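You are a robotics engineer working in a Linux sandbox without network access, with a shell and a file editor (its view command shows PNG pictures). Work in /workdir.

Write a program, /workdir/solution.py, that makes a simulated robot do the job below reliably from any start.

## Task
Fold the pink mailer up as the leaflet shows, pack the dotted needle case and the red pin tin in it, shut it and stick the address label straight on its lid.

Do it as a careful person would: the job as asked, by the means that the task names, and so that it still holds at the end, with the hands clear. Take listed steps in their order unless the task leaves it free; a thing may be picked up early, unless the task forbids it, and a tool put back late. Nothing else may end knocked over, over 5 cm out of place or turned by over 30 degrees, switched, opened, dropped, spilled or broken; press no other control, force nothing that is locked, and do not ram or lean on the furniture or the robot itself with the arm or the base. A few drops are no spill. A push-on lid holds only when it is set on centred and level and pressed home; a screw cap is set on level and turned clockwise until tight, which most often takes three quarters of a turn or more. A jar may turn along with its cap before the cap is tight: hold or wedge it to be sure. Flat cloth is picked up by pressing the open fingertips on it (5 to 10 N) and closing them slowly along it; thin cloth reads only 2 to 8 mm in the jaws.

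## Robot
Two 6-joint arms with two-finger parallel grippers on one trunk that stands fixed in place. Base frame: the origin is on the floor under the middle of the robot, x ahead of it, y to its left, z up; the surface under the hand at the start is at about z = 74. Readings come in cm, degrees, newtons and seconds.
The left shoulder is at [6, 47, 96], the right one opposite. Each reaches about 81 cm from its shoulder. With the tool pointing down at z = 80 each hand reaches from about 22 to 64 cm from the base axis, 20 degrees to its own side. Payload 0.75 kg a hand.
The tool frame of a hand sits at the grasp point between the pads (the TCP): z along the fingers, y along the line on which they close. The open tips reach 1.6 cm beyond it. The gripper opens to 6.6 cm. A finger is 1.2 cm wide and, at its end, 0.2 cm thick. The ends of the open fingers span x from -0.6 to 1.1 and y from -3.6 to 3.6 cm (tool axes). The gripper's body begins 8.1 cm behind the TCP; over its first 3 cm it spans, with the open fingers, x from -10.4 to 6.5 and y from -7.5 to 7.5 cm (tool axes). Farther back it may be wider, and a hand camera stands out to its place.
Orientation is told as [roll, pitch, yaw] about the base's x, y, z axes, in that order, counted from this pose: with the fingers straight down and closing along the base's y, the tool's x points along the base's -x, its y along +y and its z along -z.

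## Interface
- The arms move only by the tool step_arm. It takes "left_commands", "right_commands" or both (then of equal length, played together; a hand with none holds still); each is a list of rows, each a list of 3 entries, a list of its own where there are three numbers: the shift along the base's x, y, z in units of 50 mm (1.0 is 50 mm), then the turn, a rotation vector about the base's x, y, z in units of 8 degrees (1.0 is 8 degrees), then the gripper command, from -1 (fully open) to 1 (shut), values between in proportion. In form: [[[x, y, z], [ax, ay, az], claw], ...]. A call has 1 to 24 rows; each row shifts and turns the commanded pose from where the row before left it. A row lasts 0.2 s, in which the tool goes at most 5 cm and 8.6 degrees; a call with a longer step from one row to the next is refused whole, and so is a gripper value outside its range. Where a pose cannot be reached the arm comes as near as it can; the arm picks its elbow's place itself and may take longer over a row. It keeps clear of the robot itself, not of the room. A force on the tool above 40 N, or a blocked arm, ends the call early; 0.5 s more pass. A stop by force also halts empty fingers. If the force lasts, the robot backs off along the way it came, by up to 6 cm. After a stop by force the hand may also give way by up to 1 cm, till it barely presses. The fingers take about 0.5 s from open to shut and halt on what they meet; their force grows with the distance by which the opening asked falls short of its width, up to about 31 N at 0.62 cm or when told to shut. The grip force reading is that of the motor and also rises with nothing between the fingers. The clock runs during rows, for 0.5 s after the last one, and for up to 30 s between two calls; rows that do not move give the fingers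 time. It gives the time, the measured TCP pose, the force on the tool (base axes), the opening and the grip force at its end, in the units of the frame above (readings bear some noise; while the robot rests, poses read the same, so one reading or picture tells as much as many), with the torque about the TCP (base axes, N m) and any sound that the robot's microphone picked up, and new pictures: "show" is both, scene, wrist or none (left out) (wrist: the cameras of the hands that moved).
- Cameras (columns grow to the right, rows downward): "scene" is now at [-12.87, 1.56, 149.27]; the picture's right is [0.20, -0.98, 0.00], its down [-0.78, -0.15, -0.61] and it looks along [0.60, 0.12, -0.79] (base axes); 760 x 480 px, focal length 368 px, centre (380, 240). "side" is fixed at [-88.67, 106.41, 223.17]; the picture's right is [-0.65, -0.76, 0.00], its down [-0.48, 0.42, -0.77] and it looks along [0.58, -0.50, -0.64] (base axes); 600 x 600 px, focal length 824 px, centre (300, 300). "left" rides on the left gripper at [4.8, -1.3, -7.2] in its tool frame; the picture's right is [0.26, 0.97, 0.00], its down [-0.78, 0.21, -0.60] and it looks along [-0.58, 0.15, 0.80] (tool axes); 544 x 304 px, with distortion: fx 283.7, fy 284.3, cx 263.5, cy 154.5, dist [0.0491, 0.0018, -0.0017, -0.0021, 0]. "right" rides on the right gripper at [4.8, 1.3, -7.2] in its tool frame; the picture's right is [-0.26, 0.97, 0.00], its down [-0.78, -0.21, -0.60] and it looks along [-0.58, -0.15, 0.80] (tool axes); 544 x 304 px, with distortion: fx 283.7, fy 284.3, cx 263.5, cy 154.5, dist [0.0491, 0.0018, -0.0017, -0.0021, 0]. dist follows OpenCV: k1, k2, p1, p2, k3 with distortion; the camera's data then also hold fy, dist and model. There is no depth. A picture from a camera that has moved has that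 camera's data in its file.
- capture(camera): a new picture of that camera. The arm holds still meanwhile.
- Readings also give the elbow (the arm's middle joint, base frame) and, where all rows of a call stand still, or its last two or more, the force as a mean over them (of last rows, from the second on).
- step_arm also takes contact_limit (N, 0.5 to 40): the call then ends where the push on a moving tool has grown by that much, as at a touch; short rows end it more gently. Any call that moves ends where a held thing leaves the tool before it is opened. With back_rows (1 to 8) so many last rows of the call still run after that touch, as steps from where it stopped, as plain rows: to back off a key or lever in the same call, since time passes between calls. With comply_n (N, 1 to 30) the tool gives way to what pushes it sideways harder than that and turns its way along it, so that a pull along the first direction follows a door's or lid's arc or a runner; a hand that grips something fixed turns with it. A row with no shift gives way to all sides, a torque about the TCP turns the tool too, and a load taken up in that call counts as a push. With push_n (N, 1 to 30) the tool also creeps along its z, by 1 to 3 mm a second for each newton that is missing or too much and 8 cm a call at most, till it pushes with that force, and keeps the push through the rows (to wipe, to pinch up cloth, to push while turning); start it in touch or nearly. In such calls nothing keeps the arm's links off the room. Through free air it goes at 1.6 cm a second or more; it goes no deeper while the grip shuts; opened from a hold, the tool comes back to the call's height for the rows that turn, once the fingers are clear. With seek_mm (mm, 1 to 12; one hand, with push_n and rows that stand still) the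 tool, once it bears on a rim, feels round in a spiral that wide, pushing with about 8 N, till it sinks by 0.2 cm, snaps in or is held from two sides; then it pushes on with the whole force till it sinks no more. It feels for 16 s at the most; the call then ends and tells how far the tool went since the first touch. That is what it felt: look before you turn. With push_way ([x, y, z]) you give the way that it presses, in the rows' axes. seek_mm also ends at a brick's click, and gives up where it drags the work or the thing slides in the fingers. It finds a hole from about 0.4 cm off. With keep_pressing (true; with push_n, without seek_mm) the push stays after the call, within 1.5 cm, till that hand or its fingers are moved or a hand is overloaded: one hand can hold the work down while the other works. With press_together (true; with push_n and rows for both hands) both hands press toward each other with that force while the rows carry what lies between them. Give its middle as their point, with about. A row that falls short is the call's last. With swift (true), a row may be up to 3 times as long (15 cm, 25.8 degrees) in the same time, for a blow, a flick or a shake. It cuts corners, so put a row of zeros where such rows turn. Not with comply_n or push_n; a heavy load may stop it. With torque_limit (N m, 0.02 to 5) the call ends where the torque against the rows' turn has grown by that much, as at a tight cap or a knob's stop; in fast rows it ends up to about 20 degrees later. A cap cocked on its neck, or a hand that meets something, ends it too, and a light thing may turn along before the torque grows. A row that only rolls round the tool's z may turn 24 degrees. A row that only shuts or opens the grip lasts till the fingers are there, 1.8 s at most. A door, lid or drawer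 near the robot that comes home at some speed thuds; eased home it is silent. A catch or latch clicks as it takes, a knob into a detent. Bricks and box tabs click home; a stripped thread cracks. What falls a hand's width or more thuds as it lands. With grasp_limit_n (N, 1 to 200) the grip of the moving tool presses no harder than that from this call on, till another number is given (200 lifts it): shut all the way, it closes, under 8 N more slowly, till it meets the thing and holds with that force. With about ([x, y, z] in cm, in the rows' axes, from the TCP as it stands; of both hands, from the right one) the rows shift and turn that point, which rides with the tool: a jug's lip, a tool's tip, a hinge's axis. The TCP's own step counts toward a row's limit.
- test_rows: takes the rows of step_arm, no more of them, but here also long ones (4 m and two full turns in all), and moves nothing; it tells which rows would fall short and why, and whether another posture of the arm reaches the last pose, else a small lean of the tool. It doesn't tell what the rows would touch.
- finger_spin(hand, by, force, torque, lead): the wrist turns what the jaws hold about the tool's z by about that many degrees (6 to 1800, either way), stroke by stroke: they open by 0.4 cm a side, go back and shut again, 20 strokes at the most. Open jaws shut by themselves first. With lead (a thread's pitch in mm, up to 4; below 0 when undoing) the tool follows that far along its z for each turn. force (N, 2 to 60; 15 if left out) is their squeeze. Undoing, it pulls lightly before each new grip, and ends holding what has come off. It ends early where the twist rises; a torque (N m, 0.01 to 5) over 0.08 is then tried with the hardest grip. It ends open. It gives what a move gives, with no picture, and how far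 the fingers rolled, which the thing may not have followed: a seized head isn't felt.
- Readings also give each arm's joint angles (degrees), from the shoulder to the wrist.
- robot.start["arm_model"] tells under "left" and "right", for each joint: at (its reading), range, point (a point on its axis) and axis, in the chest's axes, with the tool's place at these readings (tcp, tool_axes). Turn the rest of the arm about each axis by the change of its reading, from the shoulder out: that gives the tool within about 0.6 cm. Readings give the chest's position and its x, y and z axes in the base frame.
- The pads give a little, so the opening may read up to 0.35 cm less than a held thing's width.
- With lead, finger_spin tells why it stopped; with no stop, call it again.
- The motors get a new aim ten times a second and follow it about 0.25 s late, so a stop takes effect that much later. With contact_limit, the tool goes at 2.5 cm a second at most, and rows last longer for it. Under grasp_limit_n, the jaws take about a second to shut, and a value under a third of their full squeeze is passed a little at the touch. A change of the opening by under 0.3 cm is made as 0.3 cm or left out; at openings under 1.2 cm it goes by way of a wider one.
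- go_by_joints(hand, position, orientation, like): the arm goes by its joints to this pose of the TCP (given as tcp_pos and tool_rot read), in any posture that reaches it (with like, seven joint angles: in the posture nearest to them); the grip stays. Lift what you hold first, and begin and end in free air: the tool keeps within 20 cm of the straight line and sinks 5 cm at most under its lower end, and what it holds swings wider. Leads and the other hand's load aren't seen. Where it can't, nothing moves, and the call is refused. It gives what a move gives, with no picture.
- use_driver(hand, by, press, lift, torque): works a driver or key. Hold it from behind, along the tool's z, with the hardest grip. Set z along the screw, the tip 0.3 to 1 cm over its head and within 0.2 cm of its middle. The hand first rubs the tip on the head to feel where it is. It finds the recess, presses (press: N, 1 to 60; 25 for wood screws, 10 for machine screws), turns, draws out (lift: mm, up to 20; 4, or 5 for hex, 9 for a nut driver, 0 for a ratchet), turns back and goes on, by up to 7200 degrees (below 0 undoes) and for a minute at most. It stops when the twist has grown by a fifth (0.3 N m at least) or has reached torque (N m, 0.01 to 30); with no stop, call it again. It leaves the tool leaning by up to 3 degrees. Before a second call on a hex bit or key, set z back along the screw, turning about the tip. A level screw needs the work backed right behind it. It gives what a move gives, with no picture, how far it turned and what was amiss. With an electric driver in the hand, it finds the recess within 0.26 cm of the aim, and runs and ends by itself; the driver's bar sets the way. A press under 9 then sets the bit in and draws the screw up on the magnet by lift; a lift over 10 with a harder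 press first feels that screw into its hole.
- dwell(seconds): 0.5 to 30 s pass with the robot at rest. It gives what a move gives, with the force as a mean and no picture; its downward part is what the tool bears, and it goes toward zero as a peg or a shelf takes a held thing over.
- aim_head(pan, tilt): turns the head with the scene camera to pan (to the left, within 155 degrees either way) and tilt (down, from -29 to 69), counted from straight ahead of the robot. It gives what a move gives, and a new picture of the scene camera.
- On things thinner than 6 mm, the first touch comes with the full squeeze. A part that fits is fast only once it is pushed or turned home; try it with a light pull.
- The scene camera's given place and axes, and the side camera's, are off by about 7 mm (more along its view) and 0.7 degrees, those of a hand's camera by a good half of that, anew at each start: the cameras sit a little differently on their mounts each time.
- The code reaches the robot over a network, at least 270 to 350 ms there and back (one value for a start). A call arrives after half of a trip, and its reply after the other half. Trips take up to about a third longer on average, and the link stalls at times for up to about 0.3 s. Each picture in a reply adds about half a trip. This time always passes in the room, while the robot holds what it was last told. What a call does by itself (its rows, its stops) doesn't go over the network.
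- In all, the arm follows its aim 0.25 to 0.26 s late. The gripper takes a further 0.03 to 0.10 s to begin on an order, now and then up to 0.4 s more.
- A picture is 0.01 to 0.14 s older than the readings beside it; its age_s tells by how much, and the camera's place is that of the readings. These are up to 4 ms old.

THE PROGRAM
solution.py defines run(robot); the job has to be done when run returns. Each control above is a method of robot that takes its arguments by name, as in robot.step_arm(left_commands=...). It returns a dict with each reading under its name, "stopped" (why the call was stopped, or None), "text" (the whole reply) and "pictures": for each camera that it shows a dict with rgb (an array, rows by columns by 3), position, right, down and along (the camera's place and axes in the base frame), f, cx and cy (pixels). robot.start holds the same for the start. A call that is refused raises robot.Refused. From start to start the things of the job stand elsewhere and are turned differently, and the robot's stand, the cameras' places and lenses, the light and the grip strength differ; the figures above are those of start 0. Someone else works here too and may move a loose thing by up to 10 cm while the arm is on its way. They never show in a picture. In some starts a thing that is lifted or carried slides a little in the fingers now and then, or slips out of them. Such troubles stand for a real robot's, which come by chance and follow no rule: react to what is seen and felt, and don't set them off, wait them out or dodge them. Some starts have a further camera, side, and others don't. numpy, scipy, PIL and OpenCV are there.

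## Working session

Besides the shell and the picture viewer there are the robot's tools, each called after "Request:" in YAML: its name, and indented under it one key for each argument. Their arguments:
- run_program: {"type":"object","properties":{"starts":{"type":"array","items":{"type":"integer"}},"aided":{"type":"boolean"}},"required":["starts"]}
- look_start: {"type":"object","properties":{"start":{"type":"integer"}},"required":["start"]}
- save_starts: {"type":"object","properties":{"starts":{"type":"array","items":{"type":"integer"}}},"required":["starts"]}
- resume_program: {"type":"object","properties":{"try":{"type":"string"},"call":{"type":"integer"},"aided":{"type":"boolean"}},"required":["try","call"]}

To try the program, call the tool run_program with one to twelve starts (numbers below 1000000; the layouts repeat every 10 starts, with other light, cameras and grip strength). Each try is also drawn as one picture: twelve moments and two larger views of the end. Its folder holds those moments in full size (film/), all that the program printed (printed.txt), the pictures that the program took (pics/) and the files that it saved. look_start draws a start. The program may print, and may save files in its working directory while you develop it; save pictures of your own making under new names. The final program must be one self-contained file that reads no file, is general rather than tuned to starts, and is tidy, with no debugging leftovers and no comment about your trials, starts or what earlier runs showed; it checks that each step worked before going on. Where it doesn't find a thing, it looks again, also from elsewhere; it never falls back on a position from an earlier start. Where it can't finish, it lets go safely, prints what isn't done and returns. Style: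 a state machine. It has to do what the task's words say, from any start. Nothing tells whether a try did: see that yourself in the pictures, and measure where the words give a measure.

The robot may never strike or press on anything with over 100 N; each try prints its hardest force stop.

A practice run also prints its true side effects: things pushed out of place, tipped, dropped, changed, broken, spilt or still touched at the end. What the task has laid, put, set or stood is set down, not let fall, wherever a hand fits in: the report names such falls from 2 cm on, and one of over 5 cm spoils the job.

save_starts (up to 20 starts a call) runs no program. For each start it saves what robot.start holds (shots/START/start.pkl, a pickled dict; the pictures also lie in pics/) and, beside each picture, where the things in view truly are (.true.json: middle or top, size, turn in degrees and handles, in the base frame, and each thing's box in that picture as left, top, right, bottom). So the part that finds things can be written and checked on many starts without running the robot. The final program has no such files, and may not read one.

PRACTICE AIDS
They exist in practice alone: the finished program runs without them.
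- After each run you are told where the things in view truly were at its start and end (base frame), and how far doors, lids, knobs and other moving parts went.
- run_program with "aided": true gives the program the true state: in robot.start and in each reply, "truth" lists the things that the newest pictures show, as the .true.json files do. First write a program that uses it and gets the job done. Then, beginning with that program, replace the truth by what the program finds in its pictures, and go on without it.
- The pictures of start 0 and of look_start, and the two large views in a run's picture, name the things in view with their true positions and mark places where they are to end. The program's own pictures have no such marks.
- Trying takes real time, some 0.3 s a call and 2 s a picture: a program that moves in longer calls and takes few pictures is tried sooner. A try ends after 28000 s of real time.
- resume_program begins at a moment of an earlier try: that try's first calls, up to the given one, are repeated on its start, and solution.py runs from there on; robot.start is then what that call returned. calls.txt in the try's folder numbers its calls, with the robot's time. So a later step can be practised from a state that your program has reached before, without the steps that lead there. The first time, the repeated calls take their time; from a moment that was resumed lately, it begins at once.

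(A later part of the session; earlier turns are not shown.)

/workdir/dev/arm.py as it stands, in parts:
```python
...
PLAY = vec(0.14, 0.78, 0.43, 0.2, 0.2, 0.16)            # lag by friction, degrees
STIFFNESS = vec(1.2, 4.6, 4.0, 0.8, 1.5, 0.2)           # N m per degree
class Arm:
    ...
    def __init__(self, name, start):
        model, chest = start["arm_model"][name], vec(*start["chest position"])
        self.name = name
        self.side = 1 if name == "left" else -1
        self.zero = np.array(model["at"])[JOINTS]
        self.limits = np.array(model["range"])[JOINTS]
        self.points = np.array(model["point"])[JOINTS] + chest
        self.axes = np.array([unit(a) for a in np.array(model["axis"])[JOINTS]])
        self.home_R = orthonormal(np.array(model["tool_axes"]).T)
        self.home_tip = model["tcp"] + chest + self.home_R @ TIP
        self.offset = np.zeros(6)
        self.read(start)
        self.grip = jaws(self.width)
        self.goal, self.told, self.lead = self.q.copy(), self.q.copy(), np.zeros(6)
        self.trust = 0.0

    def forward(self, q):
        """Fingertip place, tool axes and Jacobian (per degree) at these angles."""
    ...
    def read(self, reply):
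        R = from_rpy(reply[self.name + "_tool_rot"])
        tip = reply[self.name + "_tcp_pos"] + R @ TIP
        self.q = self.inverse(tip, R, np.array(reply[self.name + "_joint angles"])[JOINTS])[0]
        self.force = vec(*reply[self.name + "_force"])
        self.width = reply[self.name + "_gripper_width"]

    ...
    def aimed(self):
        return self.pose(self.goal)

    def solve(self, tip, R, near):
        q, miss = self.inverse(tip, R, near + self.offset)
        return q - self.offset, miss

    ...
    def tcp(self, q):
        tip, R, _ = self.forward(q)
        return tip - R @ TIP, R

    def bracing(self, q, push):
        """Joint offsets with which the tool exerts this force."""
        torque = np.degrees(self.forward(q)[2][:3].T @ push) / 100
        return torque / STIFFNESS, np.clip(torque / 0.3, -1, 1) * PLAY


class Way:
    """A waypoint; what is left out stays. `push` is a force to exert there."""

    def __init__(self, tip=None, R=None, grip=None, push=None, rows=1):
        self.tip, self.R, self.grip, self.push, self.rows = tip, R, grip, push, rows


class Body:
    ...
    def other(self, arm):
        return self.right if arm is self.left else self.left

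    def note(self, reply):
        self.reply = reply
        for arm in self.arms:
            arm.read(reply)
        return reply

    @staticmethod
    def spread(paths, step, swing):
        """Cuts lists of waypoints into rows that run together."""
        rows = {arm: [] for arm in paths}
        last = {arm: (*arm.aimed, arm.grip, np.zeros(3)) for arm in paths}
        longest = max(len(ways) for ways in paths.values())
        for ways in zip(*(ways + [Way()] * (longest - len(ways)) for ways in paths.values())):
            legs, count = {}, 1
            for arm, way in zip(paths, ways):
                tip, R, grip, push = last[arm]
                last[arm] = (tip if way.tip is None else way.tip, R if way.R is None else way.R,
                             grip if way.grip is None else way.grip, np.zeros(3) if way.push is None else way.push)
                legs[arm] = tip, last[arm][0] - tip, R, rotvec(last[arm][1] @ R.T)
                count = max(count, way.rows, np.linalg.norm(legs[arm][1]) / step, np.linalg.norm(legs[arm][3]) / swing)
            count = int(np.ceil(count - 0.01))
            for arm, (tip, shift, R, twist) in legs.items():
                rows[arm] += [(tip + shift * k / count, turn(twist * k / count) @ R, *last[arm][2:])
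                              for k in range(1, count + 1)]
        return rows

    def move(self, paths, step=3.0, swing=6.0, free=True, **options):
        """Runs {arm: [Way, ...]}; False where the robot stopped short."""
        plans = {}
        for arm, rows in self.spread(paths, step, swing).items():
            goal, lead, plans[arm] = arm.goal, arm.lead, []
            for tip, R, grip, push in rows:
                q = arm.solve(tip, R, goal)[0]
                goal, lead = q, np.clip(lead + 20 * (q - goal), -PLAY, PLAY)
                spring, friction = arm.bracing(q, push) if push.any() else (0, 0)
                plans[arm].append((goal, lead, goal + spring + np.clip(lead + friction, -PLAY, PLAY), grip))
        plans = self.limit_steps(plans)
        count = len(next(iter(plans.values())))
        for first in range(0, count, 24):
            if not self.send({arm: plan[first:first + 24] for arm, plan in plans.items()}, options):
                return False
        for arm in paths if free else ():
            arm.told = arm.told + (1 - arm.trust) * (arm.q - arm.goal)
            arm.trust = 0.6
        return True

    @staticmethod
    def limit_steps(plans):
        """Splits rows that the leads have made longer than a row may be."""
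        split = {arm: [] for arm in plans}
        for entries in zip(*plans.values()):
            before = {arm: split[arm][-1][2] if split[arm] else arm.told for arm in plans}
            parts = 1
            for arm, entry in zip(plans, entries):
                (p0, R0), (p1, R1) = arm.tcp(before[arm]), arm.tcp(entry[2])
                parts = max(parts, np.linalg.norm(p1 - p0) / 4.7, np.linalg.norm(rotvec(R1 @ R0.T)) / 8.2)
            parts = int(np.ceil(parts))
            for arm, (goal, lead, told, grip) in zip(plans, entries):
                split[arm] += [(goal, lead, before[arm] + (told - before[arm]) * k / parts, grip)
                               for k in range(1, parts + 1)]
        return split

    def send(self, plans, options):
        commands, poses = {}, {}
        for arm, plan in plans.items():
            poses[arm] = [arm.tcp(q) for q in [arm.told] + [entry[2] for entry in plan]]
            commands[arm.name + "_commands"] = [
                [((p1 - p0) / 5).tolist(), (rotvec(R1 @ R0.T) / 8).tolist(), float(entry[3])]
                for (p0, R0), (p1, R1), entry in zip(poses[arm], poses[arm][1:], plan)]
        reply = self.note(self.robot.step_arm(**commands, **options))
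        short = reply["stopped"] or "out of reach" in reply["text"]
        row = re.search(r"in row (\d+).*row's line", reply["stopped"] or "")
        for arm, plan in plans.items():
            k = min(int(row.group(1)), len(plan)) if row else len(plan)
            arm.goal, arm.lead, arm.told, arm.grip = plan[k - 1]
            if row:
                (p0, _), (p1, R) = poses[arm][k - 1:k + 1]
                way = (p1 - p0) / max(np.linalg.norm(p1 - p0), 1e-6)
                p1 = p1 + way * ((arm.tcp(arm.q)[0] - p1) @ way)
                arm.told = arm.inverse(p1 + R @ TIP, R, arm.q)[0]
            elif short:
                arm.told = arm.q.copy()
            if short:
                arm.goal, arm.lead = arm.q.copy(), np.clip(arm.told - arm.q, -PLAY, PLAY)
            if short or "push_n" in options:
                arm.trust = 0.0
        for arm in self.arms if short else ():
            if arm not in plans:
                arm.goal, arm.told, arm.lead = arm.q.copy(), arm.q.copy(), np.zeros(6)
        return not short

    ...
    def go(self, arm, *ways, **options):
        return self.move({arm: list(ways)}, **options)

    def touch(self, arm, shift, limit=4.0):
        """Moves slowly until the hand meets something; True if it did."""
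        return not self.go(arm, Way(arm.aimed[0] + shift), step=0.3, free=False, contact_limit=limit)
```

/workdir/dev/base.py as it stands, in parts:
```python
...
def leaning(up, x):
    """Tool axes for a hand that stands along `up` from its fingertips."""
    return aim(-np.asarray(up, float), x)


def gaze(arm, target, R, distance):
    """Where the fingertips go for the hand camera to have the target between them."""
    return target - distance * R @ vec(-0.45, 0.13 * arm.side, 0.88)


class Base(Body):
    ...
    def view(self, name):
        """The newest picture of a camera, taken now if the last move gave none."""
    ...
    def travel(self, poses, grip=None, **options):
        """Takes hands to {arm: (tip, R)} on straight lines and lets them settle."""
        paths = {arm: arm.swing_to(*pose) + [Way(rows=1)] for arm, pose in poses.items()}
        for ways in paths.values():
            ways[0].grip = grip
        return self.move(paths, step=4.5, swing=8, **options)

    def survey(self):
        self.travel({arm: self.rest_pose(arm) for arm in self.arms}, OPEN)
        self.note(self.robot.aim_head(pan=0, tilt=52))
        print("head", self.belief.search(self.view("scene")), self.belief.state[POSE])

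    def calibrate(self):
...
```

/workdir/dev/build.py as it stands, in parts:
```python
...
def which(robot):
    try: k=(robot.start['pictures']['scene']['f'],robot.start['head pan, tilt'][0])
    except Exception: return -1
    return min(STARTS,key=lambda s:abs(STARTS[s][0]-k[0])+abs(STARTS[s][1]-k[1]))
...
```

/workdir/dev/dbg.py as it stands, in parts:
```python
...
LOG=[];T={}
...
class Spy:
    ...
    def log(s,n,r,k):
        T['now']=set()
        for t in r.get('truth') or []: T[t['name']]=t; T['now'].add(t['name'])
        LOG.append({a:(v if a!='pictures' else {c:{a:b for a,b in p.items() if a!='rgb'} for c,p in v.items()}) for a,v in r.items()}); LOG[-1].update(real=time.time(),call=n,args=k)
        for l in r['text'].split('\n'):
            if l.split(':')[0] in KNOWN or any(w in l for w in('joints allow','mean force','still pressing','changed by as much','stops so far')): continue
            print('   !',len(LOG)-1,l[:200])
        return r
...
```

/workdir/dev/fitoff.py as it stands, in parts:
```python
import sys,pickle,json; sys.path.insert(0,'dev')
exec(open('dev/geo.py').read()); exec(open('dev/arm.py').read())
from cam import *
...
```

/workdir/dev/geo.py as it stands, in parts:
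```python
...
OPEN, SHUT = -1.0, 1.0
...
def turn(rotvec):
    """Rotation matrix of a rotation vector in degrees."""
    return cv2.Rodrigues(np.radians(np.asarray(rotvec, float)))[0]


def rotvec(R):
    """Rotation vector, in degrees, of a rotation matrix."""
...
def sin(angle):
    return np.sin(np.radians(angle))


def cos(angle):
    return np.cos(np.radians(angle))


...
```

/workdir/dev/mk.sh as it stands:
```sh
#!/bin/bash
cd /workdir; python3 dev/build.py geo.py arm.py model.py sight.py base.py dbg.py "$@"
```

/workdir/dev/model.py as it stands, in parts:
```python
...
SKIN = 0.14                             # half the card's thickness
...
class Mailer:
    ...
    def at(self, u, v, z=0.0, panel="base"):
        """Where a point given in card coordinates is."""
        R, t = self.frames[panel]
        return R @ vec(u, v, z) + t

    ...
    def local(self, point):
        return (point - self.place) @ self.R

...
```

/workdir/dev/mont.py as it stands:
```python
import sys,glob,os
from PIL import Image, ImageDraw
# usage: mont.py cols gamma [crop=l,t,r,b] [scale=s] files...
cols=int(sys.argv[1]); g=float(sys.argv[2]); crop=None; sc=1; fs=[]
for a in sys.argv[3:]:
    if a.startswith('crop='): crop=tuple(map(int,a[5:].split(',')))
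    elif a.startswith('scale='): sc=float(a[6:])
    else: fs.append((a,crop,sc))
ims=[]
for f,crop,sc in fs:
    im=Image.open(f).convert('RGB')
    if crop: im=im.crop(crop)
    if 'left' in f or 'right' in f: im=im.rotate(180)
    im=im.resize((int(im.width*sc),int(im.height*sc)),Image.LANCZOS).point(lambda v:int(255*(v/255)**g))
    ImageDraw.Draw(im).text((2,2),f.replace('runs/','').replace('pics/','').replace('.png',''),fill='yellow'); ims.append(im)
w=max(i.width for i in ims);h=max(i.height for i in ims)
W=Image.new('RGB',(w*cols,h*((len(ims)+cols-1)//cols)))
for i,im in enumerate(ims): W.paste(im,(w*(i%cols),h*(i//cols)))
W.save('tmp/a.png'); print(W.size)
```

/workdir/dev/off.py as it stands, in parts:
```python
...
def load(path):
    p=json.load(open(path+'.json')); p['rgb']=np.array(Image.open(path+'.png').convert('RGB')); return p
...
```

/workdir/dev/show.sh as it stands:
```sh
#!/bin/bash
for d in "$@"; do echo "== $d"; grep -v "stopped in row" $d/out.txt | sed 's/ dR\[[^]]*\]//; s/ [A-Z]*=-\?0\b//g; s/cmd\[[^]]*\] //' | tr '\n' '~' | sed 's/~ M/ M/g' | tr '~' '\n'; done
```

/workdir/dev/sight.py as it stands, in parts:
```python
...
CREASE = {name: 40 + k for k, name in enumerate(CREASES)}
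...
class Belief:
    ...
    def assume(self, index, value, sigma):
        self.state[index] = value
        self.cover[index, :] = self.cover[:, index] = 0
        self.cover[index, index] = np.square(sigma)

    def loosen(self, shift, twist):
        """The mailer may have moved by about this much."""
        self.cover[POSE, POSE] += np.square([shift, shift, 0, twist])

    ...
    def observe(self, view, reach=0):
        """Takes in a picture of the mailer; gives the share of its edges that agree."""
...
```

```bash
cd /workdir; for d in runs/010_start{7,17,27,37,47} runs/011_start7; do echo == $d; cat $d/out.txt 2>/dev/null | grep -v '!' | sed 's/ [A-Z]*=-\?0\b//g; s/cmd\[[^]]*\]//; s/dR\[[^]]*\]//' | tr '\n' '~' | sed 's/~ M/ M/g' | tr '~' '\n' | grep -E 'slide|rise|shut|touch' | cut -c1-150 | tail -${N:-8}; done; sed -n '12,24p' runs/011_start7/out.txt | sed 's/ [A-Z]*=-\?0\b//g' | cut -c1-150
```

```text
== runs/010_start7
slide t13.9 right  tip[ 30.62 -15.75  76.02] d[-0.12 -0.21  0.05]  F[-1.  -1.6  0.2] w6.6 M [34.7, 1.0, 75.0] -95.0 0
slide t16.7 right  tip[ 30.92 -14.93  75.97] d[ 0.1  -0.2   0.01]  F[-1.6 -2.4  3.7] w6.6 M [34.9, 1.8, 75.0] -96.0 0
slide t19.6 right  tip[ 30.95 -14.25  75.97] d[ 0.07 -0.31  0.  ]  F[-0.5 -2.3  0.5] w6.6 M [35.0, 2.4, 75.0] -97.0 0
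rise t21.6 right  tip[ 30.93 -13.39  76.51] d[ 0.05  0.54 -0.36]  F[ 0.  -1.2 -0.4] w6.6 M [35.1, 2.7, 75.0] -98.0 0
rise t23.7 right  tip[ 30.93 -12.67  77.07] d[ 0.05  1.27 -0.69]  F[-0.7 -0.1 -0.2] w6.6 M [35.1, 2.7, 75.0] -98.0 0
rise t25.8 right  tip[ 30.93 -11.89  77.73] d[ 0.04  2.05 -0.93]  F[-0.1 -0.3 -1.8] w6.6 M [35.1, 2.7, 75.0] -98.0 0
rise t27.9 right  tip[ 31.05 -10.97  78.53] d[ 0.16  2.97 -1.03]  F[-0.6 -1.3 -2.2] w6.6 M [35.1, 2.7, 75.0] -98.0 0
rise t29.9 right  tip[ 31.23 -10.08  79.41] d[ 0.35  3.86 -1.05]  F[-1.  -0.5 -1.9] w6.6 M [35.1, 2.7, 75.0] -98.0 0
== runs/010_start17
slide t14.5 right  tip[ 30.77 -15.89  76.05] d[ 0.03 -0.36  0.05]  F[-2.6 -5.4  5.3] w6.6 M [34.7, 1.0, 75.0] -95.0 0
slide t17.4 right  tip[ 30.97 -14.86  76.02] d[ 0.15 -0.13  0.02]  F[-0.8 -3.3  3. ] w6.6 M [34.8, 1.9, 75.0] -97.0 0
slide t20.2 right  tip[ 31.08 -14.04  76.05] d[ 0.19 -0.1   0.05]  F[-1.2 -1.7  3.6] w6.6 M [34.9, 2.6, 75.0] -98.0 0
rise t22.6 right  tip[ 30.8  -13.98  76.12] d[-0.12 -0.45 -0.77]  F[-0.7 -1.7 -1.3] w6.6 M [34.9, 2.7, 75.0] -98.0 0
rise t24.8 right  tip[ 30.67 -13.57  76.7 ] d[-0.29 -0.43 -1.1 ]  F[-0.3  0.4 -2. ] w6.6 M [34.9, 2.7, 75.0] -98.0 0
rise t27.1 right  tip[ 30.71 -13.14  77.62] d[-0.28 -0.4  -1.08]  F[ 1.  -0.9 -2. ] w6.6 M [34.9, 2.7, 75.0] -98.0 0
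rise t29.4 right  tip[ 30.74 -12.69  78.5 ] d[-0.28 -0.35 -1.1 ]  F[-0.6  0.1 -2.2] w6.6 M [34.9, 2.7, 75.0] -98.0 0
rise t31.8 right  tip[ 30.79 -12.32  79.38] d[-0.27 -0.38 -1.12]  F[ 0.5 -0.4 -2.9] w6.6 M [34.9, 2.7, 75.0] -98.0 0
== runs/010_start27
slide t13.9 right  tip[ 30.31 -16.59  77.74] d[-0.37 -0.4   0.11]  F[-0.4 -1.3 -0.5] w6.59 M [34.7, 1.0, 75.0] -95.0 0
slide t16.7 right  tip[ 30.53 -15.76  77.67] d[-0.22 -0.37  0.03]  F[-0.9  0.2  0.7] w6.59 M [34.8, 1.2, 75.0] -95.0 0
slide t19.5 right  tip[ 30.76 -15.28  77.63] d[-0.06 -0.68 -0.  ]  F[-3.5 -5.8  7.6] w6.57 M [34.8, 1.7, 75.0] -97.0 0
rise t21.6 right  tip[ 30.52 -14.37  78.04] d[-0.31  0.23 -0.49]  F[ 0.4 -0.5 -1.6] w6.59 M [34.9, 2.1, 75.0] -98.0 0
rise t23.6 right  tip[ 30.58 -13.62  78.89] d[-0.25  0.98 -0.54]  F[ 0.1 -0.3 -2.8] w6.59 M [34.9, 2.1, 75.0] -98.0 0
rise t25.6 right  tip[ 30.62 -12.91  79.81] d[-0.21  1.69 -0.52]  F[-0.5 -0.5 -1.7] w6.59 M [34.9, 2.1, 75.0] -98.0 0
rise t27.7 right  tip[ 30.7  -12.1   80.62] d[-0.13  2.5  -0.61]  F[ 0.2  0.6 -2.5] w6.59 M [34.9, 2.1, 75.0] -98.0 0
rise t29.7 right  tip[ 30.78 -11.4   81.44] d[-0.05  3.19 -0.7 ]  F[ 0.6  0.  -1.8] w6.59 M [34.9, 2.1, 75.0] -98.0 0
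== runs/010_start37
slide t15.0 right  tip[ 30.28 -19.07  75.27] d[-0.19 -0.37  0.1 ]  F[-1.5 -0.9  1.5] w0.0 M [34.7, 1.0, 75.0] -95.0 0
slide t17.9 right  tip[ 30.52 -18.4   75.39] d[-0.02 -0.49  0.23]  F[-4.6 -5.3  7.6] w0.0 M [34.8, 1.3, 75.0] -95.0 0
slide t20.8 right  tip[ 30.62 -17.44  75.58] d[ 0.01 -0.33  0.41]  F[-2.6 -1.1  1.3] w0.0 M [35.0, 1.7, 75.1] -96.0 0
rise t22.9 right  tip[ 30.49 -16.86  75.85] d[-0.11  0.25 -0.22]  F[-0.7 -0.2 -1. ] w0.0 M [35.0, 1.7, 75.1] -96.0 0
rise t25.0 right  tip[ 30.55 -16.15  76.44] d[-0.06  0.96 -0.53]  F[ 0.5 -0.6 -1.7] w0.0 M [35.0, 1.7, 75.1] -96.0 0
rise t27.1 right  tip[ 30.55 -15.35  77.28] d[-0.06  1.76 -0.59]  F[-0.7  0.3 -2.7] w0.0 M [35.0, 1.7, 75.1] -96.0 0
rise t29.2 right  tip[ 30.66 -14.52  78.18] d[ 0.05  2.59 -0.58]  F[ 0.2  0.2 -1.3] w0.0 M [35.0, 1.7, 75.1] -96.0 0
rise t31.3 right  tip[ 30.8  -13.74  78.99] d[ 0.2   3.37 -0.67]  F[ 0.6  0.3 -2.9] w0.0 M [35.0, 1.7, 75.1] -96.0 0
== runs/010_start47
slide t8.8 right  tip[ 30.64 -15.85  75.98] d[-0.11 -0.32  0.04]  F[-2.1 -1.6  0.5] w6.6 M [34.7, 1.0, 75.0] -95.0 0
slide t11.6 right  tip[ 30.79 -15.22  75.96] d[-0.02 -0.48  0.02]  F[-4.1 -4.8  6.4] w6.6 M [34.8, 1.5, 75.0] -96.0 0
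slide t14.5 right  tip[ 30.85 -14.36  76.08] d[-0.04 -0.42  0.14]  F[-1.5 -0.6  0.9] w6.6 M [34.9, 2.3, 75.0] -98.0 0
rise t16.7 right  tip[ 30.57 -14.07  76.27] d[-0.35 -0.53 -0.56]  F[-0.9 -0.8 -1. ] w6.6 M [34.9, 2.4, 75.0] -98.0 0
rise t18.9 right  tip[ 30.54 -13.82  76.87] d[-0.42 -0.68 -0.86]  F[ 0.1 -0.2 -1.8] w6.6 M [34.9, 2.4, 75.0] -98.0 0
rise t21.1 right  tip[ 30.65 -13.32  77.82] d[-0.34 -0.58 -0.81]  F[ 0.7 -0.4 -2.6] w6.6 M [34.9, 2.4, 75.0] -98.0 0
rise t23.3 right  tip[ 30.75 -12.93  78.67] d[-0.28 -0.59 -0.86]  F[ 0.2  1.  -2.7] w6.6 M [34.9, 2.4, 75.0] -98.0 0
rise t25.6 right  tip[ 30.7  -12.49  79.56] d[-0.36 -0.55 -0.87]  F[ 0.4 -0.3 -1.7] w6.6 M [34.9, 2.4, 75.0] -98.0 0
== runs/011_start7
slide tip [ 32.04 -15.84  76.25] F [-3.4 -8.3  5.8] w 6.6 0.1 FL 14.3  M [35.2, 0.9, 75.0] -94.0 0
slide tip [ 32.12 -15.84  76.21] F [ -4.6 -10.9   4.3] w 6.6 0.4 FL 15.6  M [35.2, 0.9, 75.0] -94.0 0
shut tip [ 32.9  -16.87  75.86] F [ -1.  -14.8   0.9] w 4.15 6.9 FL 15.9  M [35.3, 1.1, 75.0] -93.0 0
rise tip [ 32.79 -16.98  75.82] F [ -0.4 -16.5  -1.1] w 3.63 8.0 FL 16.1  M [35.3, 1.2, 75.0] -93.0 0
rise tip [ 32.59 -17.19  75.82] F [  0.1 -16.4  -1.5] w 3.1 8.2 FL 16.6  M [35.4, 1.2, 75.0] -93.0 0
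rise tip [ 32.57 -17.3   76.29] F [  0.  -18.9   0. ] w 2.64 10.1 FL 15.7  M [35.4, 1.2, 75.0] -93.0 0 RIW=4 RWT=2
rise tip [ 32.65 -17.26  76.99] F [  0.  -18.1   1.4] w 2.36 8.6 FL 16.7  M [35.4, 1.3, 75.0] -93.0 0 RIW=8 RWT=6
rise tip [ 32.65 -17.2   77.64] F [ -2.5 -18.7   4.1] w 1.95 8.1 FL 14.2  M [35.4, 1.3, 75.0] -93.0 0 RIW=12 RWT=9
slide tip [ 30.68 -15.76  75.68] F [-3.4 -6.8  8.2] w 6.6 0.1 FL 14.1  M [34.8, 0.9, 75.0] -95.0 0
   ! left_still pressing with: 15
slide tip [ 30.75 -15.7   75.64] F [-3.6 -9.2  6.2] w 6.6 0.1 FL 15.5  M [34.8, 0.9, 75.0] -95.0 0
   ! left_still pressing with: 15
shut tip [ 30.77 -15.77  75.63] F [ -4.  -10.3   4.1] w 6.42 4.4 FL 15.5  M [34.8, 0.9, 75.0] -95.0 0
   ! left_still pressing with: 15
rise tip [ 30.75 -16.06  75.59] F [-2.6 -7.8 -0.5] w 5.89 4.2 FL 14.8  M [34.8, 0.9, 75.0] -95.0 0
   ! left_still pressing with: 15
rise tip [ 30.75 -16.21  75.61] F [ 1.1 -6.9 -2.6] w 5.55 3.7 FL 15.0  M [34.8, 0.9, 75.0] -95.0 0 ROW=1
   ! left_still pressing with: 15
rise tip [ 30.75 -16.2   76.06] F [ 0.3 -6.7 -2.5] w 5.55 3.4 FL 14.2  M [34.8, 0.9, 75.0] -95.0 0 RIW=1 ROW=2 RWT=1
   ! left_still pressing with: 15
rise tip [ 30.76 -16.26  76.48] F [ 0.  -8.5 -2.5] w 5.27 4.6 FL 15.3  M [34.9, 0.9, 75.0] -95.0 0 RIW=3 ROW=2 RWT=3
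```

```bash
cd /workdir; cat dev/lg.py; python3 - <<'E'
import pickle,numpy as np
np.set_printoptions(precision=2,suppress=True,linewidth=200)
L=pickle.load(open('runs/024_start9/log.pkl','rb'))
for i in range(18,27):
    r=L[i]; a=r['args']
    c=a.get('left_commands')
    print(i,r['call'],{k:v for k,v in a.items() if 'commands' not in k},'n',len(c) if c else 0,'sum',np.sum([x[0] for x in c],0)*5 if c else '',np.sum([x[1] for x in c],0)*8 if c else '','pos',r['left_tcp_pos'],r['left_tool_rot'],'F',r['left_force'],r['left_joint angles'],(r['stopped'] or '')[:330])
E
```

```text
import sys,pickle
exec(open('dev/lib0.py').read().split('LOG=[]')[0])
L=pickle.load(open(sys.argv[1]+'/log.pkl','rb')); h=sys.argv[2]
for i,r in enumerate(L):
    if 't' not in r or not int(sys.argv[3])<=i<=int(sys.argv[4]): continue
    R=rpy2R(r[h+'_tool_rot']); m=[t for t in r.get('truth') or [] if t['name']=='pink mailer']
    print(i,r['t'],np.array(r[h+'_tcp_pos'])+1.6*R[:,2],r[h+'_tool_rot'],r[h+'_force'],r[h+'_wrist_torque'],r[h+'_gripper_width'],m[0]['centre'] if m else '')
18 step_arm {} n 17 sum [-0.11  5.21 -7.12] [  1.3  -37.68 -81.29] pos [48.55, 12.12, 81.44] [-23.5, 4.3, -0.3] F [-1.0, 0.4, 0.3] [31.4, 43.6, 0.0, 74.1, 27.0, 56.4, 18.0] 
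19 step_arm {'grasp_limit_n': 200} n 2 sum [ 0.03 -0.04 -2.31] [-0.19 -0.7   0.7 ] pos [48.6, 12.3, 79.2] [-23.6, 3.3, 0.1] F [1.3, -1.2, 1.3] [31.5, 45.2, 0.0, 75.8, 27.8, 52.3, 16.2] 
20 step_arm {'contact_limit': 4} n 7 sum [ 0.4  -0.23 -1.75] [-0.19 -1.05  0.38] pos [48.8, 12.29, 78.29] [-23.8, 3.0, 0.9] F [-1.6, 1.0, 2.5] [31.4, 46.0, 0.0, 76.2, 28.4, 50.6, 15.9] stopped in row 6 (left hand): the force on the tool changed by as much as was asked; the commanded pose now lies on the row's line, as far along as the tool got
21 step_arm {} n 6 sum [ 0.84 -0.57  1.28] [-0.92 -0.33 -0.3 ] pos [49.26, 11.9, 78.84] [-23.9, 3.2, 0.2] F [-2.2, 1.2, -1.6] [31.4, 46.8, 0.0, 73.5, 27.9, 52.8, 16.4] 
22 step_arm {'grasp_limit_n': 10} n 1 sum [0 0 0] [0 0 0] pos [49.43, 11.74, 79.06] [-24.3, 3.0, 0.3] F [0.4, -0.6, -0.2] [31.3, 46.7, 0.0, 73.3, 28.2, 52.6, 16.4] 
23 step_arm {'grasp_limit_n': 10} n 8 sum [-1.3  -5.71  4.73] [-1.1   0.75 -1.77] pos [48.38, 6.01, 84.5] [-25.6, 3.0, -1.4] F [-3.8, 2.6, -0.3] [36.6, 46.6, 0.0, 62.4, 26.0, 60.5, 24.9] 
24 step_arm {'grasp_limit_n': 200} n 6 sum [0.8  4.67 7.42] [ 1.02 -0.19  0.54] pos [49.52, 10.48, 90.84] [-24.6, 3.7, -0.4] F [3.8, -2.2, 0.3] [32.2, 39.4, 0.0, 63.1, 24.4, 68.9, 25.4] 
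25 step_arm {'show': 'wrist'} n 3 sum [-6.09  2.94 -3.92] [ 6.05 -1.27  0.53] pos [43.25, 13.54, 87.18] [-18.2, 2.6, -0.2] F [4.0, -2.5, -0.3] [35.5, 29.3, 0.0, 86.6, 19.5, 57.0, 26.0] 
26 step_arm {} n 3 sum [ 0.09  0.05 -0.09] [-0.06  0.02  0.2 ] pos [43.27, 13.59, 87.22] [-18.2, 2.3, -0.2] F [2.1, -1.6, -1.5] [35.5, 29.1, 0.0, 86.8, 19.4, 56.7, 26.0] 
```

```bash
cd /workdir; python3 - <<'E'
import pickle,numpy as np
np.set_printoptions(precision=2,suppress=True,linewidth=200)
L=pickle.load(open('runs/024_start9/log.pkl','rb'))
for i in (19,20,21):
    print(i); print(np.array([np.r_[np.array(x[0])*5,np.array(x[1])*8] for x in L[i]['args']['left_commands']]))
print(L[20]['text'])
for i in range(12,60):
    if L[i].get('stopped'): print(i,L[i]['stopped'][:40],L[i]['stopped'][-70:])
E
```

```text
19
[[ 0.01 -0.06 -1.15 -0.24 -0.67  0.6 ]
 [ 0.01  0.02 -1.15  0.05 -0.03  0.1 ]]
20
[[ 0.04 -0.05 -0.36  0.09 -0.45  0.24]
 [ 0.    0.01 -0.29  0.01 -0.01  0.02]
 [ 0.    0.01 -0.29  0.01 -0.01  0.02]
 [ 0.    0.01 -0.29  0.01 -0.01  0.02]
 [ 0.06 -0.03 -0.23 -0.05 -0.1   0.02]
 [ 0.12 -0.07 -0.18 -0.1  -0.19  0.02]
 [ 0.18 -0.1  -0.12 -0.16 -0.29  0.02]]
21
[[ 0.37 -0.16 -0.11  0.25  0.82 -0.6 ]
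 [ 0.    0.    0.    0.    0.    0.  ]
 [ 0.24 -0.21  0.69 -0.58 -0.57  0.15]
 [ 0.23 -0.21  0.7  -0.59 -0.57  0.15]
 [ 0.    0.    0.    0.    0.    0.  ]
 [ 0.    0.    0.    0.    0.    0.  ]]
t: 58.0
left_tcp_pos: [48.8, 12.29, 78.29]
left_tool_rot: [-23.8, 3.0, 0.9]
left_force: [-1.6, 1.0, 2.5]
left_wrist_torque: [0.12, -0.07, 0.06]
left_gripper_width: 6.59
left_gripper_force: 0.1
left_joint angles: [31.4, 46.0, 0.0, 76.2, 28.4, 50.6, 15.9]
left_elbow: [27.99, 33.6, 112.49]
right_tcp_pos: [47.48, -5.22, 77.59]
right_tool_rot: [-1.8, 24.1, -94.7]
right_force: [0.1, 0.1, -0.5]
right_wrist_torque: [0.0, -0.02, 0.02]
right_gripper_width: 0.0
right_gripper_force: 22.9
right_joint angles: [39.0, 51.0, 0.0, 67.8, 25.2, 48.1, 118.5]
right_elbow: [27.0, -29.99, 110.3]
left joints allow a turn about the tool's z of: [190.0, -160.0]
chest position: [-0.01, -0.0, 95.99]
chest axes: [[1.0, 0.0, 0.0001], [0.0, 1.0, 0.0], [-0.0001, 0.0, 1.0]]
head pan, tilt: [0.0, 52.0]
stopped in row 6 (left hand): the force on the tool changed by as much as was asked; the commanded pose now lies on the row's line, as far along as the tool got
20 stopped in row 6 (left hand): the force  ommanded pose now lies on the row's line, as far along as the tool got
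29 stopped in row 6 (right hand): the force ommanded pose now lies on the row's line, as far along as the tool got
38 stopped in row 5 (left hand): the force  ommanded pose now lies on the row's line, as far along as the tool got
47 stopped in row 5 (right hand): the force ommanded pose now lies on the row's line, as far along as the tool got
56 stopped in row 5 (left hand): the force  ommanded pose now lies on the row's line, as far along as the tool got
```

```bash
cd /workdir; python3 - <<'E'
s=open('dev/arm.py').read()
s=s.replace('''        torque = np.degrees(self.forward(q)[2][:3].T @ push) / 100
        return torque / STIFFNESS, np.clip(torque / 0.3, -1, 1) * PLAY
''','''        return np.degrees(self.forward(q)[2][:3].T @ push) / 100 / STIFFNESS
''')
s=s.replace('''        self.trust = 0.0

    def forward''','''        self.push, self.trust = np.zeros(3), 0.0

    def forward''')
s=s.replace('''"""A waypoint; what is left out stays. `push` is a force to exert there."""''','''"""A waypoint; what is left out stays. `push`, a force to exert there, ends when the hand moves on."""''')
a=s.index('    @staticmethod\n    def spread'); b=s.index('    def send')
s=s[:a]+'''    @staticmethod
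    def spread(paths, step, swing):
        """Cuts lists of waypoints into rows that run together."""
        rows = {arm: [] for arm in paths}
        last = {arm: (*arm.aimed, arm.grip, arm.push) for arm in paths}
        longest = max(len(ways) for ways in paths.values())
        for ways in zip(*(ways + [Way()] * (longest - len(ways)) for ways in paths.values())):
            legs, count = {}, 1
            for arm, way in zip(paths, ways):
                tip, R, grip, push = last[arm]
                last[arm] = (tip if way.tip is None else way.tip, R if way.R is None else way.R,
                             grip if way.grip is None else way.grip,
                             push * (way.tip is None) if way.push is None else way.push)
                push = push * (way.tip is None or way.push is not None)
                legs[arm] = tip, last[arm][0] - tip, R, rotvec(last[arm][1] @ R.T), push
                count = max(count, way.rows, np.linalg.norm(legs[arm][1]) / step, np.linalg.norm(legs[arm][3]) / swing)
            count = int(np.ceil(count - 0.01))
            for arm, (tip, shift, R, twist, push) in legs.items():
                rows[arm] += [(tip + shift * k, turn(twist * k) @ R, last[arm][2], push + (last[arm][3] - push) * k)
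                              for k in np.arange(1, count + 1) / count]
        return rows

    def move(self, paths, step=3.0, swing=6.0, free=True, leading=20, **options):
        """Runs {arm: [Way, ...]}; False where the robot stopped short."""
        plans = {}
        for arm, rows in self.spread(paths, step, swing).items():
            goal, lead, plans[arm] = arm.goal, arm.lead, []
            braced = goal + arm.bracing(goal, arm.push)
            for tip, R, grip, push in rows:
                goal, before = arm.solve(tip, R, goal)[0], braced
                braced = goal + arm.bracing(goal, push)
                lead = np.clip(lead + leading * (braced - before), -PLAY, PLAY)
                plans[arm].append((braced + lead, grip, goal, lead, push))
        plans = self.limit_steps(plans)
        count = len(next(iter(plans.values())))
        for first in range(0, count, 24):
            if not self.send({arm: plan[first:first + 24] for arm, plan in plans.items()}, options):
                return False
        for arm in paths if free else ():
            if not arm.push.any():
                arm.told = arm.told + (1 - arm.trust) * (arm.q - arm.goal)
                arm.trust = 0.6
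        return True

    @staticmethod
    def limit_steps(plans):
        """Splits rows that the leads have made longer than a row may be."""
        split = {arm: [] for arm in plans}
        for entries in zip(*plans.values()):
            before = {arm: split[arm][-1][0] if split[arm] else arm.told for arm in plans}
            parts = 1
            for arm, entry in zip(plans, entries):
                (p0, R0), (p1, R1) = arm.tcp(before[arm]), arm.tcp(entry[0])
                parts = max(parts, np.linalg.norm(p1 - p0) / 4.7, np.linalg.norm(rotvec(R1 @ R0.T)) / 8.2)
            parts = int(np.ceil(parts))
            for arm, (told, *rest) in zip(plans, entries):
                split[arm] += [(before[arm] + (told - before[arm]) * k / parts, *rest) for k in range(1, parts + 1)]
        return split

'''+s[b:]
s=s.replace("[entry[2] for entry in plan]","[entry[0] for entry in plan]").replace("float(entry[3])]","float(entry[1])]")
s=s.replace("arm.goal, arm.lead, arm.told, arm.grip = plan[k - 1]","arm.told, arm.grip, arm.goal, arm.lead, arm.push = plan[k - 1]")
s=s.replace("arm.goal, arm.lead = arm.q.copy(), np.clip(arm.told - arm.q, -PLAY, PLAY)","arm.goal, arm.lead, arm.push = arm.q.copy(), np.clip(arm.told - arm.q, -PLAY, PLAY), np.zeros(3)")
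s=s.replace("arm.goal, arm.told, arm.lead = arm.q.copy(), arm.q.copy(), np.zeros(6)","arm.goal, arm.told, arm.lead, arm.push = arm.q.copy(), arm.q.copy(), np.zeros(6), np.zeros(3)")
s=s.replace("step=0.3, free=False, contact_limit=limit)","step=0.3, free=False, leading=0, contact_limit=limit)")
open('dev/arm.py','w').write(s)
E
cat > dev/e18.py <<'E'
def main(robot):
    b=Base(robot); L,R=b.arms; s=which(robot.r)
    b.survey(); b.calibrate()
    P=dict(A=(12,2,6,5),B=(12,4,10,8),C=(25,3,8,6),D=(6,3,8,6),E=(12,3,9,0),F=(35,2,8,5))
    seq=iter({7:'ACBDEFACBDEF',9:'CDEFABCDEFAB',5:'EFABCDEFABCD'}[s])
    jobs=[(("back ear",1),12.68,7.3,4.73,80),(("back ear",-1),12.68,7.3,4.73,80),(("front ear",1),12.68,-7.3,4.73,80),(("front ear",-1),12.68,-7.3,4.73,80),
          (("rim",1),19.69,-2.6,5.6,80),(("rim",-1),19.69,-2.6,5.6,80)]
    for (name,eu,ev,r,top) in jobs:
        key=next(seq); tilt,pn,N,jaw=P[key]
        box=b.box; side=name[1]; arm=R if side>0 else L; oth=b.other(arm); out=box.u*side
        Rr=leaning(Z*cos(tilt)+out*sin(tilt),-box.v); y=Rr[:,1]*np.sign(Rr[:,1]@out)
        hold=box.at(-5*side,ev,SKIN); Rh=leaning(Z*cos(25)-out*sin(25),out)
        edge=box.at(eu*side,ev,-SKIN); p=edge+.7*out-3.3*y
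        b.move({a:[Way(a.aimed[0]+Z*max(0,83-a.tip[2]))] for a in b.arms})
        b.travel({oth:(hold+3*Z,Rh),arm:(p+3*Z,Rr)},OPEN); oth.grip=SHUT
        b.move({oth:[Way(hold,rows=3),Way(push=-22*Z,rows=2)],arm:[Way(p+.6*Z,rows=3)]},grasp_limit_n=200)
        ft=lambda:box.local(arm.tip+y*arm.width/2)*(side,1,1)-(eu,ev,-SKIN)
        t0=ft(); a0=p+.6*Z-.7*out
        b.go(arm,Way(rows=5),Way(a0,rows=7),Way(push=-N*out,rows=7),Way(rows=2),free=False,push_n=pn,push_way=[0,0,-1])
        t1=ft(); F1=box.local(arm.force+box.place)*(side,1,1)
        if jaw: b.grip(arm,SHUT,jaw)
        t2=ft(); w=arm.width
        arc=lambda k:Way(a0+r*(sin(k)*Z-(1-cos(k))*out),push=N*(-out*cos(k)-Z*sin(k))*(1-k/160))
        b.go(arm,*[arc(k) for k in (5,10,15,20,25)],step=.15,free=False); t3=ft(); w3=arm.width
        b.go(arm,*[arc(k) for k in (35,45,55,65,75)],step=.4,free=False); t4=ft(); w4=arm.width
        b.move({oth:[Way(rows=3),Way(hold+3*Z)],arm:[Way(arm.tip+2*out+1*Z,grip=OPEN,rows=3),Way(arm.tip+5*out+6*Z)]},grasp_limit_n=200)
        Rv=leaning(Z*cos(15)+out*sin(15),-box.v); tgt=box.at((eu-2)*side,ev)
        b.travel({arm:(gaze(arm,tgt,Rv,11),Rv)},show='wrist')
        names=[name]+([("inner",side),("outer",side)] if name[0]=='rim' else [])
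        for n in names: b.belief.assume(CREASE[n],20 if n[0]!='outer' else 5,20 if n[0]!='outer' else 8)
        b.belief.loosen(.3,1); pickle.dump((b.belief.state,b.belief.cover,arm.name,arm.q,b.reply['pictures']),open(f'v{len(LOG)-1}.pkl','wb'))
        sh=b.belief.observe(b.view(arm.name),20)
        print(name,key,t0,'slide',t1,F1,'shut',t2,w,'25:',t3,w3,'75:',t4,w4,'=>',[round(b.box.angle[n]) for n in names],round(sh,2))
E
dev/mk.sh e18.py; python3 dev/mont.py 3 0.6 runs/024_start9/pics/06[3-7]_left.png; ls runs/024_start9/pics | tail -14 | tr '\n' ' '; ls runs/024_start9; tail -5 runs/024_start9/calls.txt
```

```text
086_scene.json 086_scene.png 087_left.json 087_left.png 087_right.json 087_right.png 087_scene.json 087_scene.png 088_left.json 088_left.png 088_right.json 088_right.png 088_scene.json 088_scene.png calls.txt
film
film.png
g65.pkl
g66.pkl
g68.pkl
log.pkl
out.txt
pics
printed.txt
solution.py
v16.pkl
v25.pkl
v34.pkl
v43.pkl
v52.pkl
v61.pkl
63 173.4 s step_arm
64 175.3 s step_arm
65 179.5 s step_arm
66 185.8 s step_arm
67 189.8 s step_armTraceback (most recent call last):
  File "/workdir/dev/mont.py", line 11, in <module>
    im=Image.open(f).convert('RGB')
       ~~~~~~~~~~^^^
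    fp = builtins.open(filename, "rb")
FileNotFoundError: [Errno 2] No such file or directory: 'runs/024_start9/pics/06[3-7]_left.png'
```

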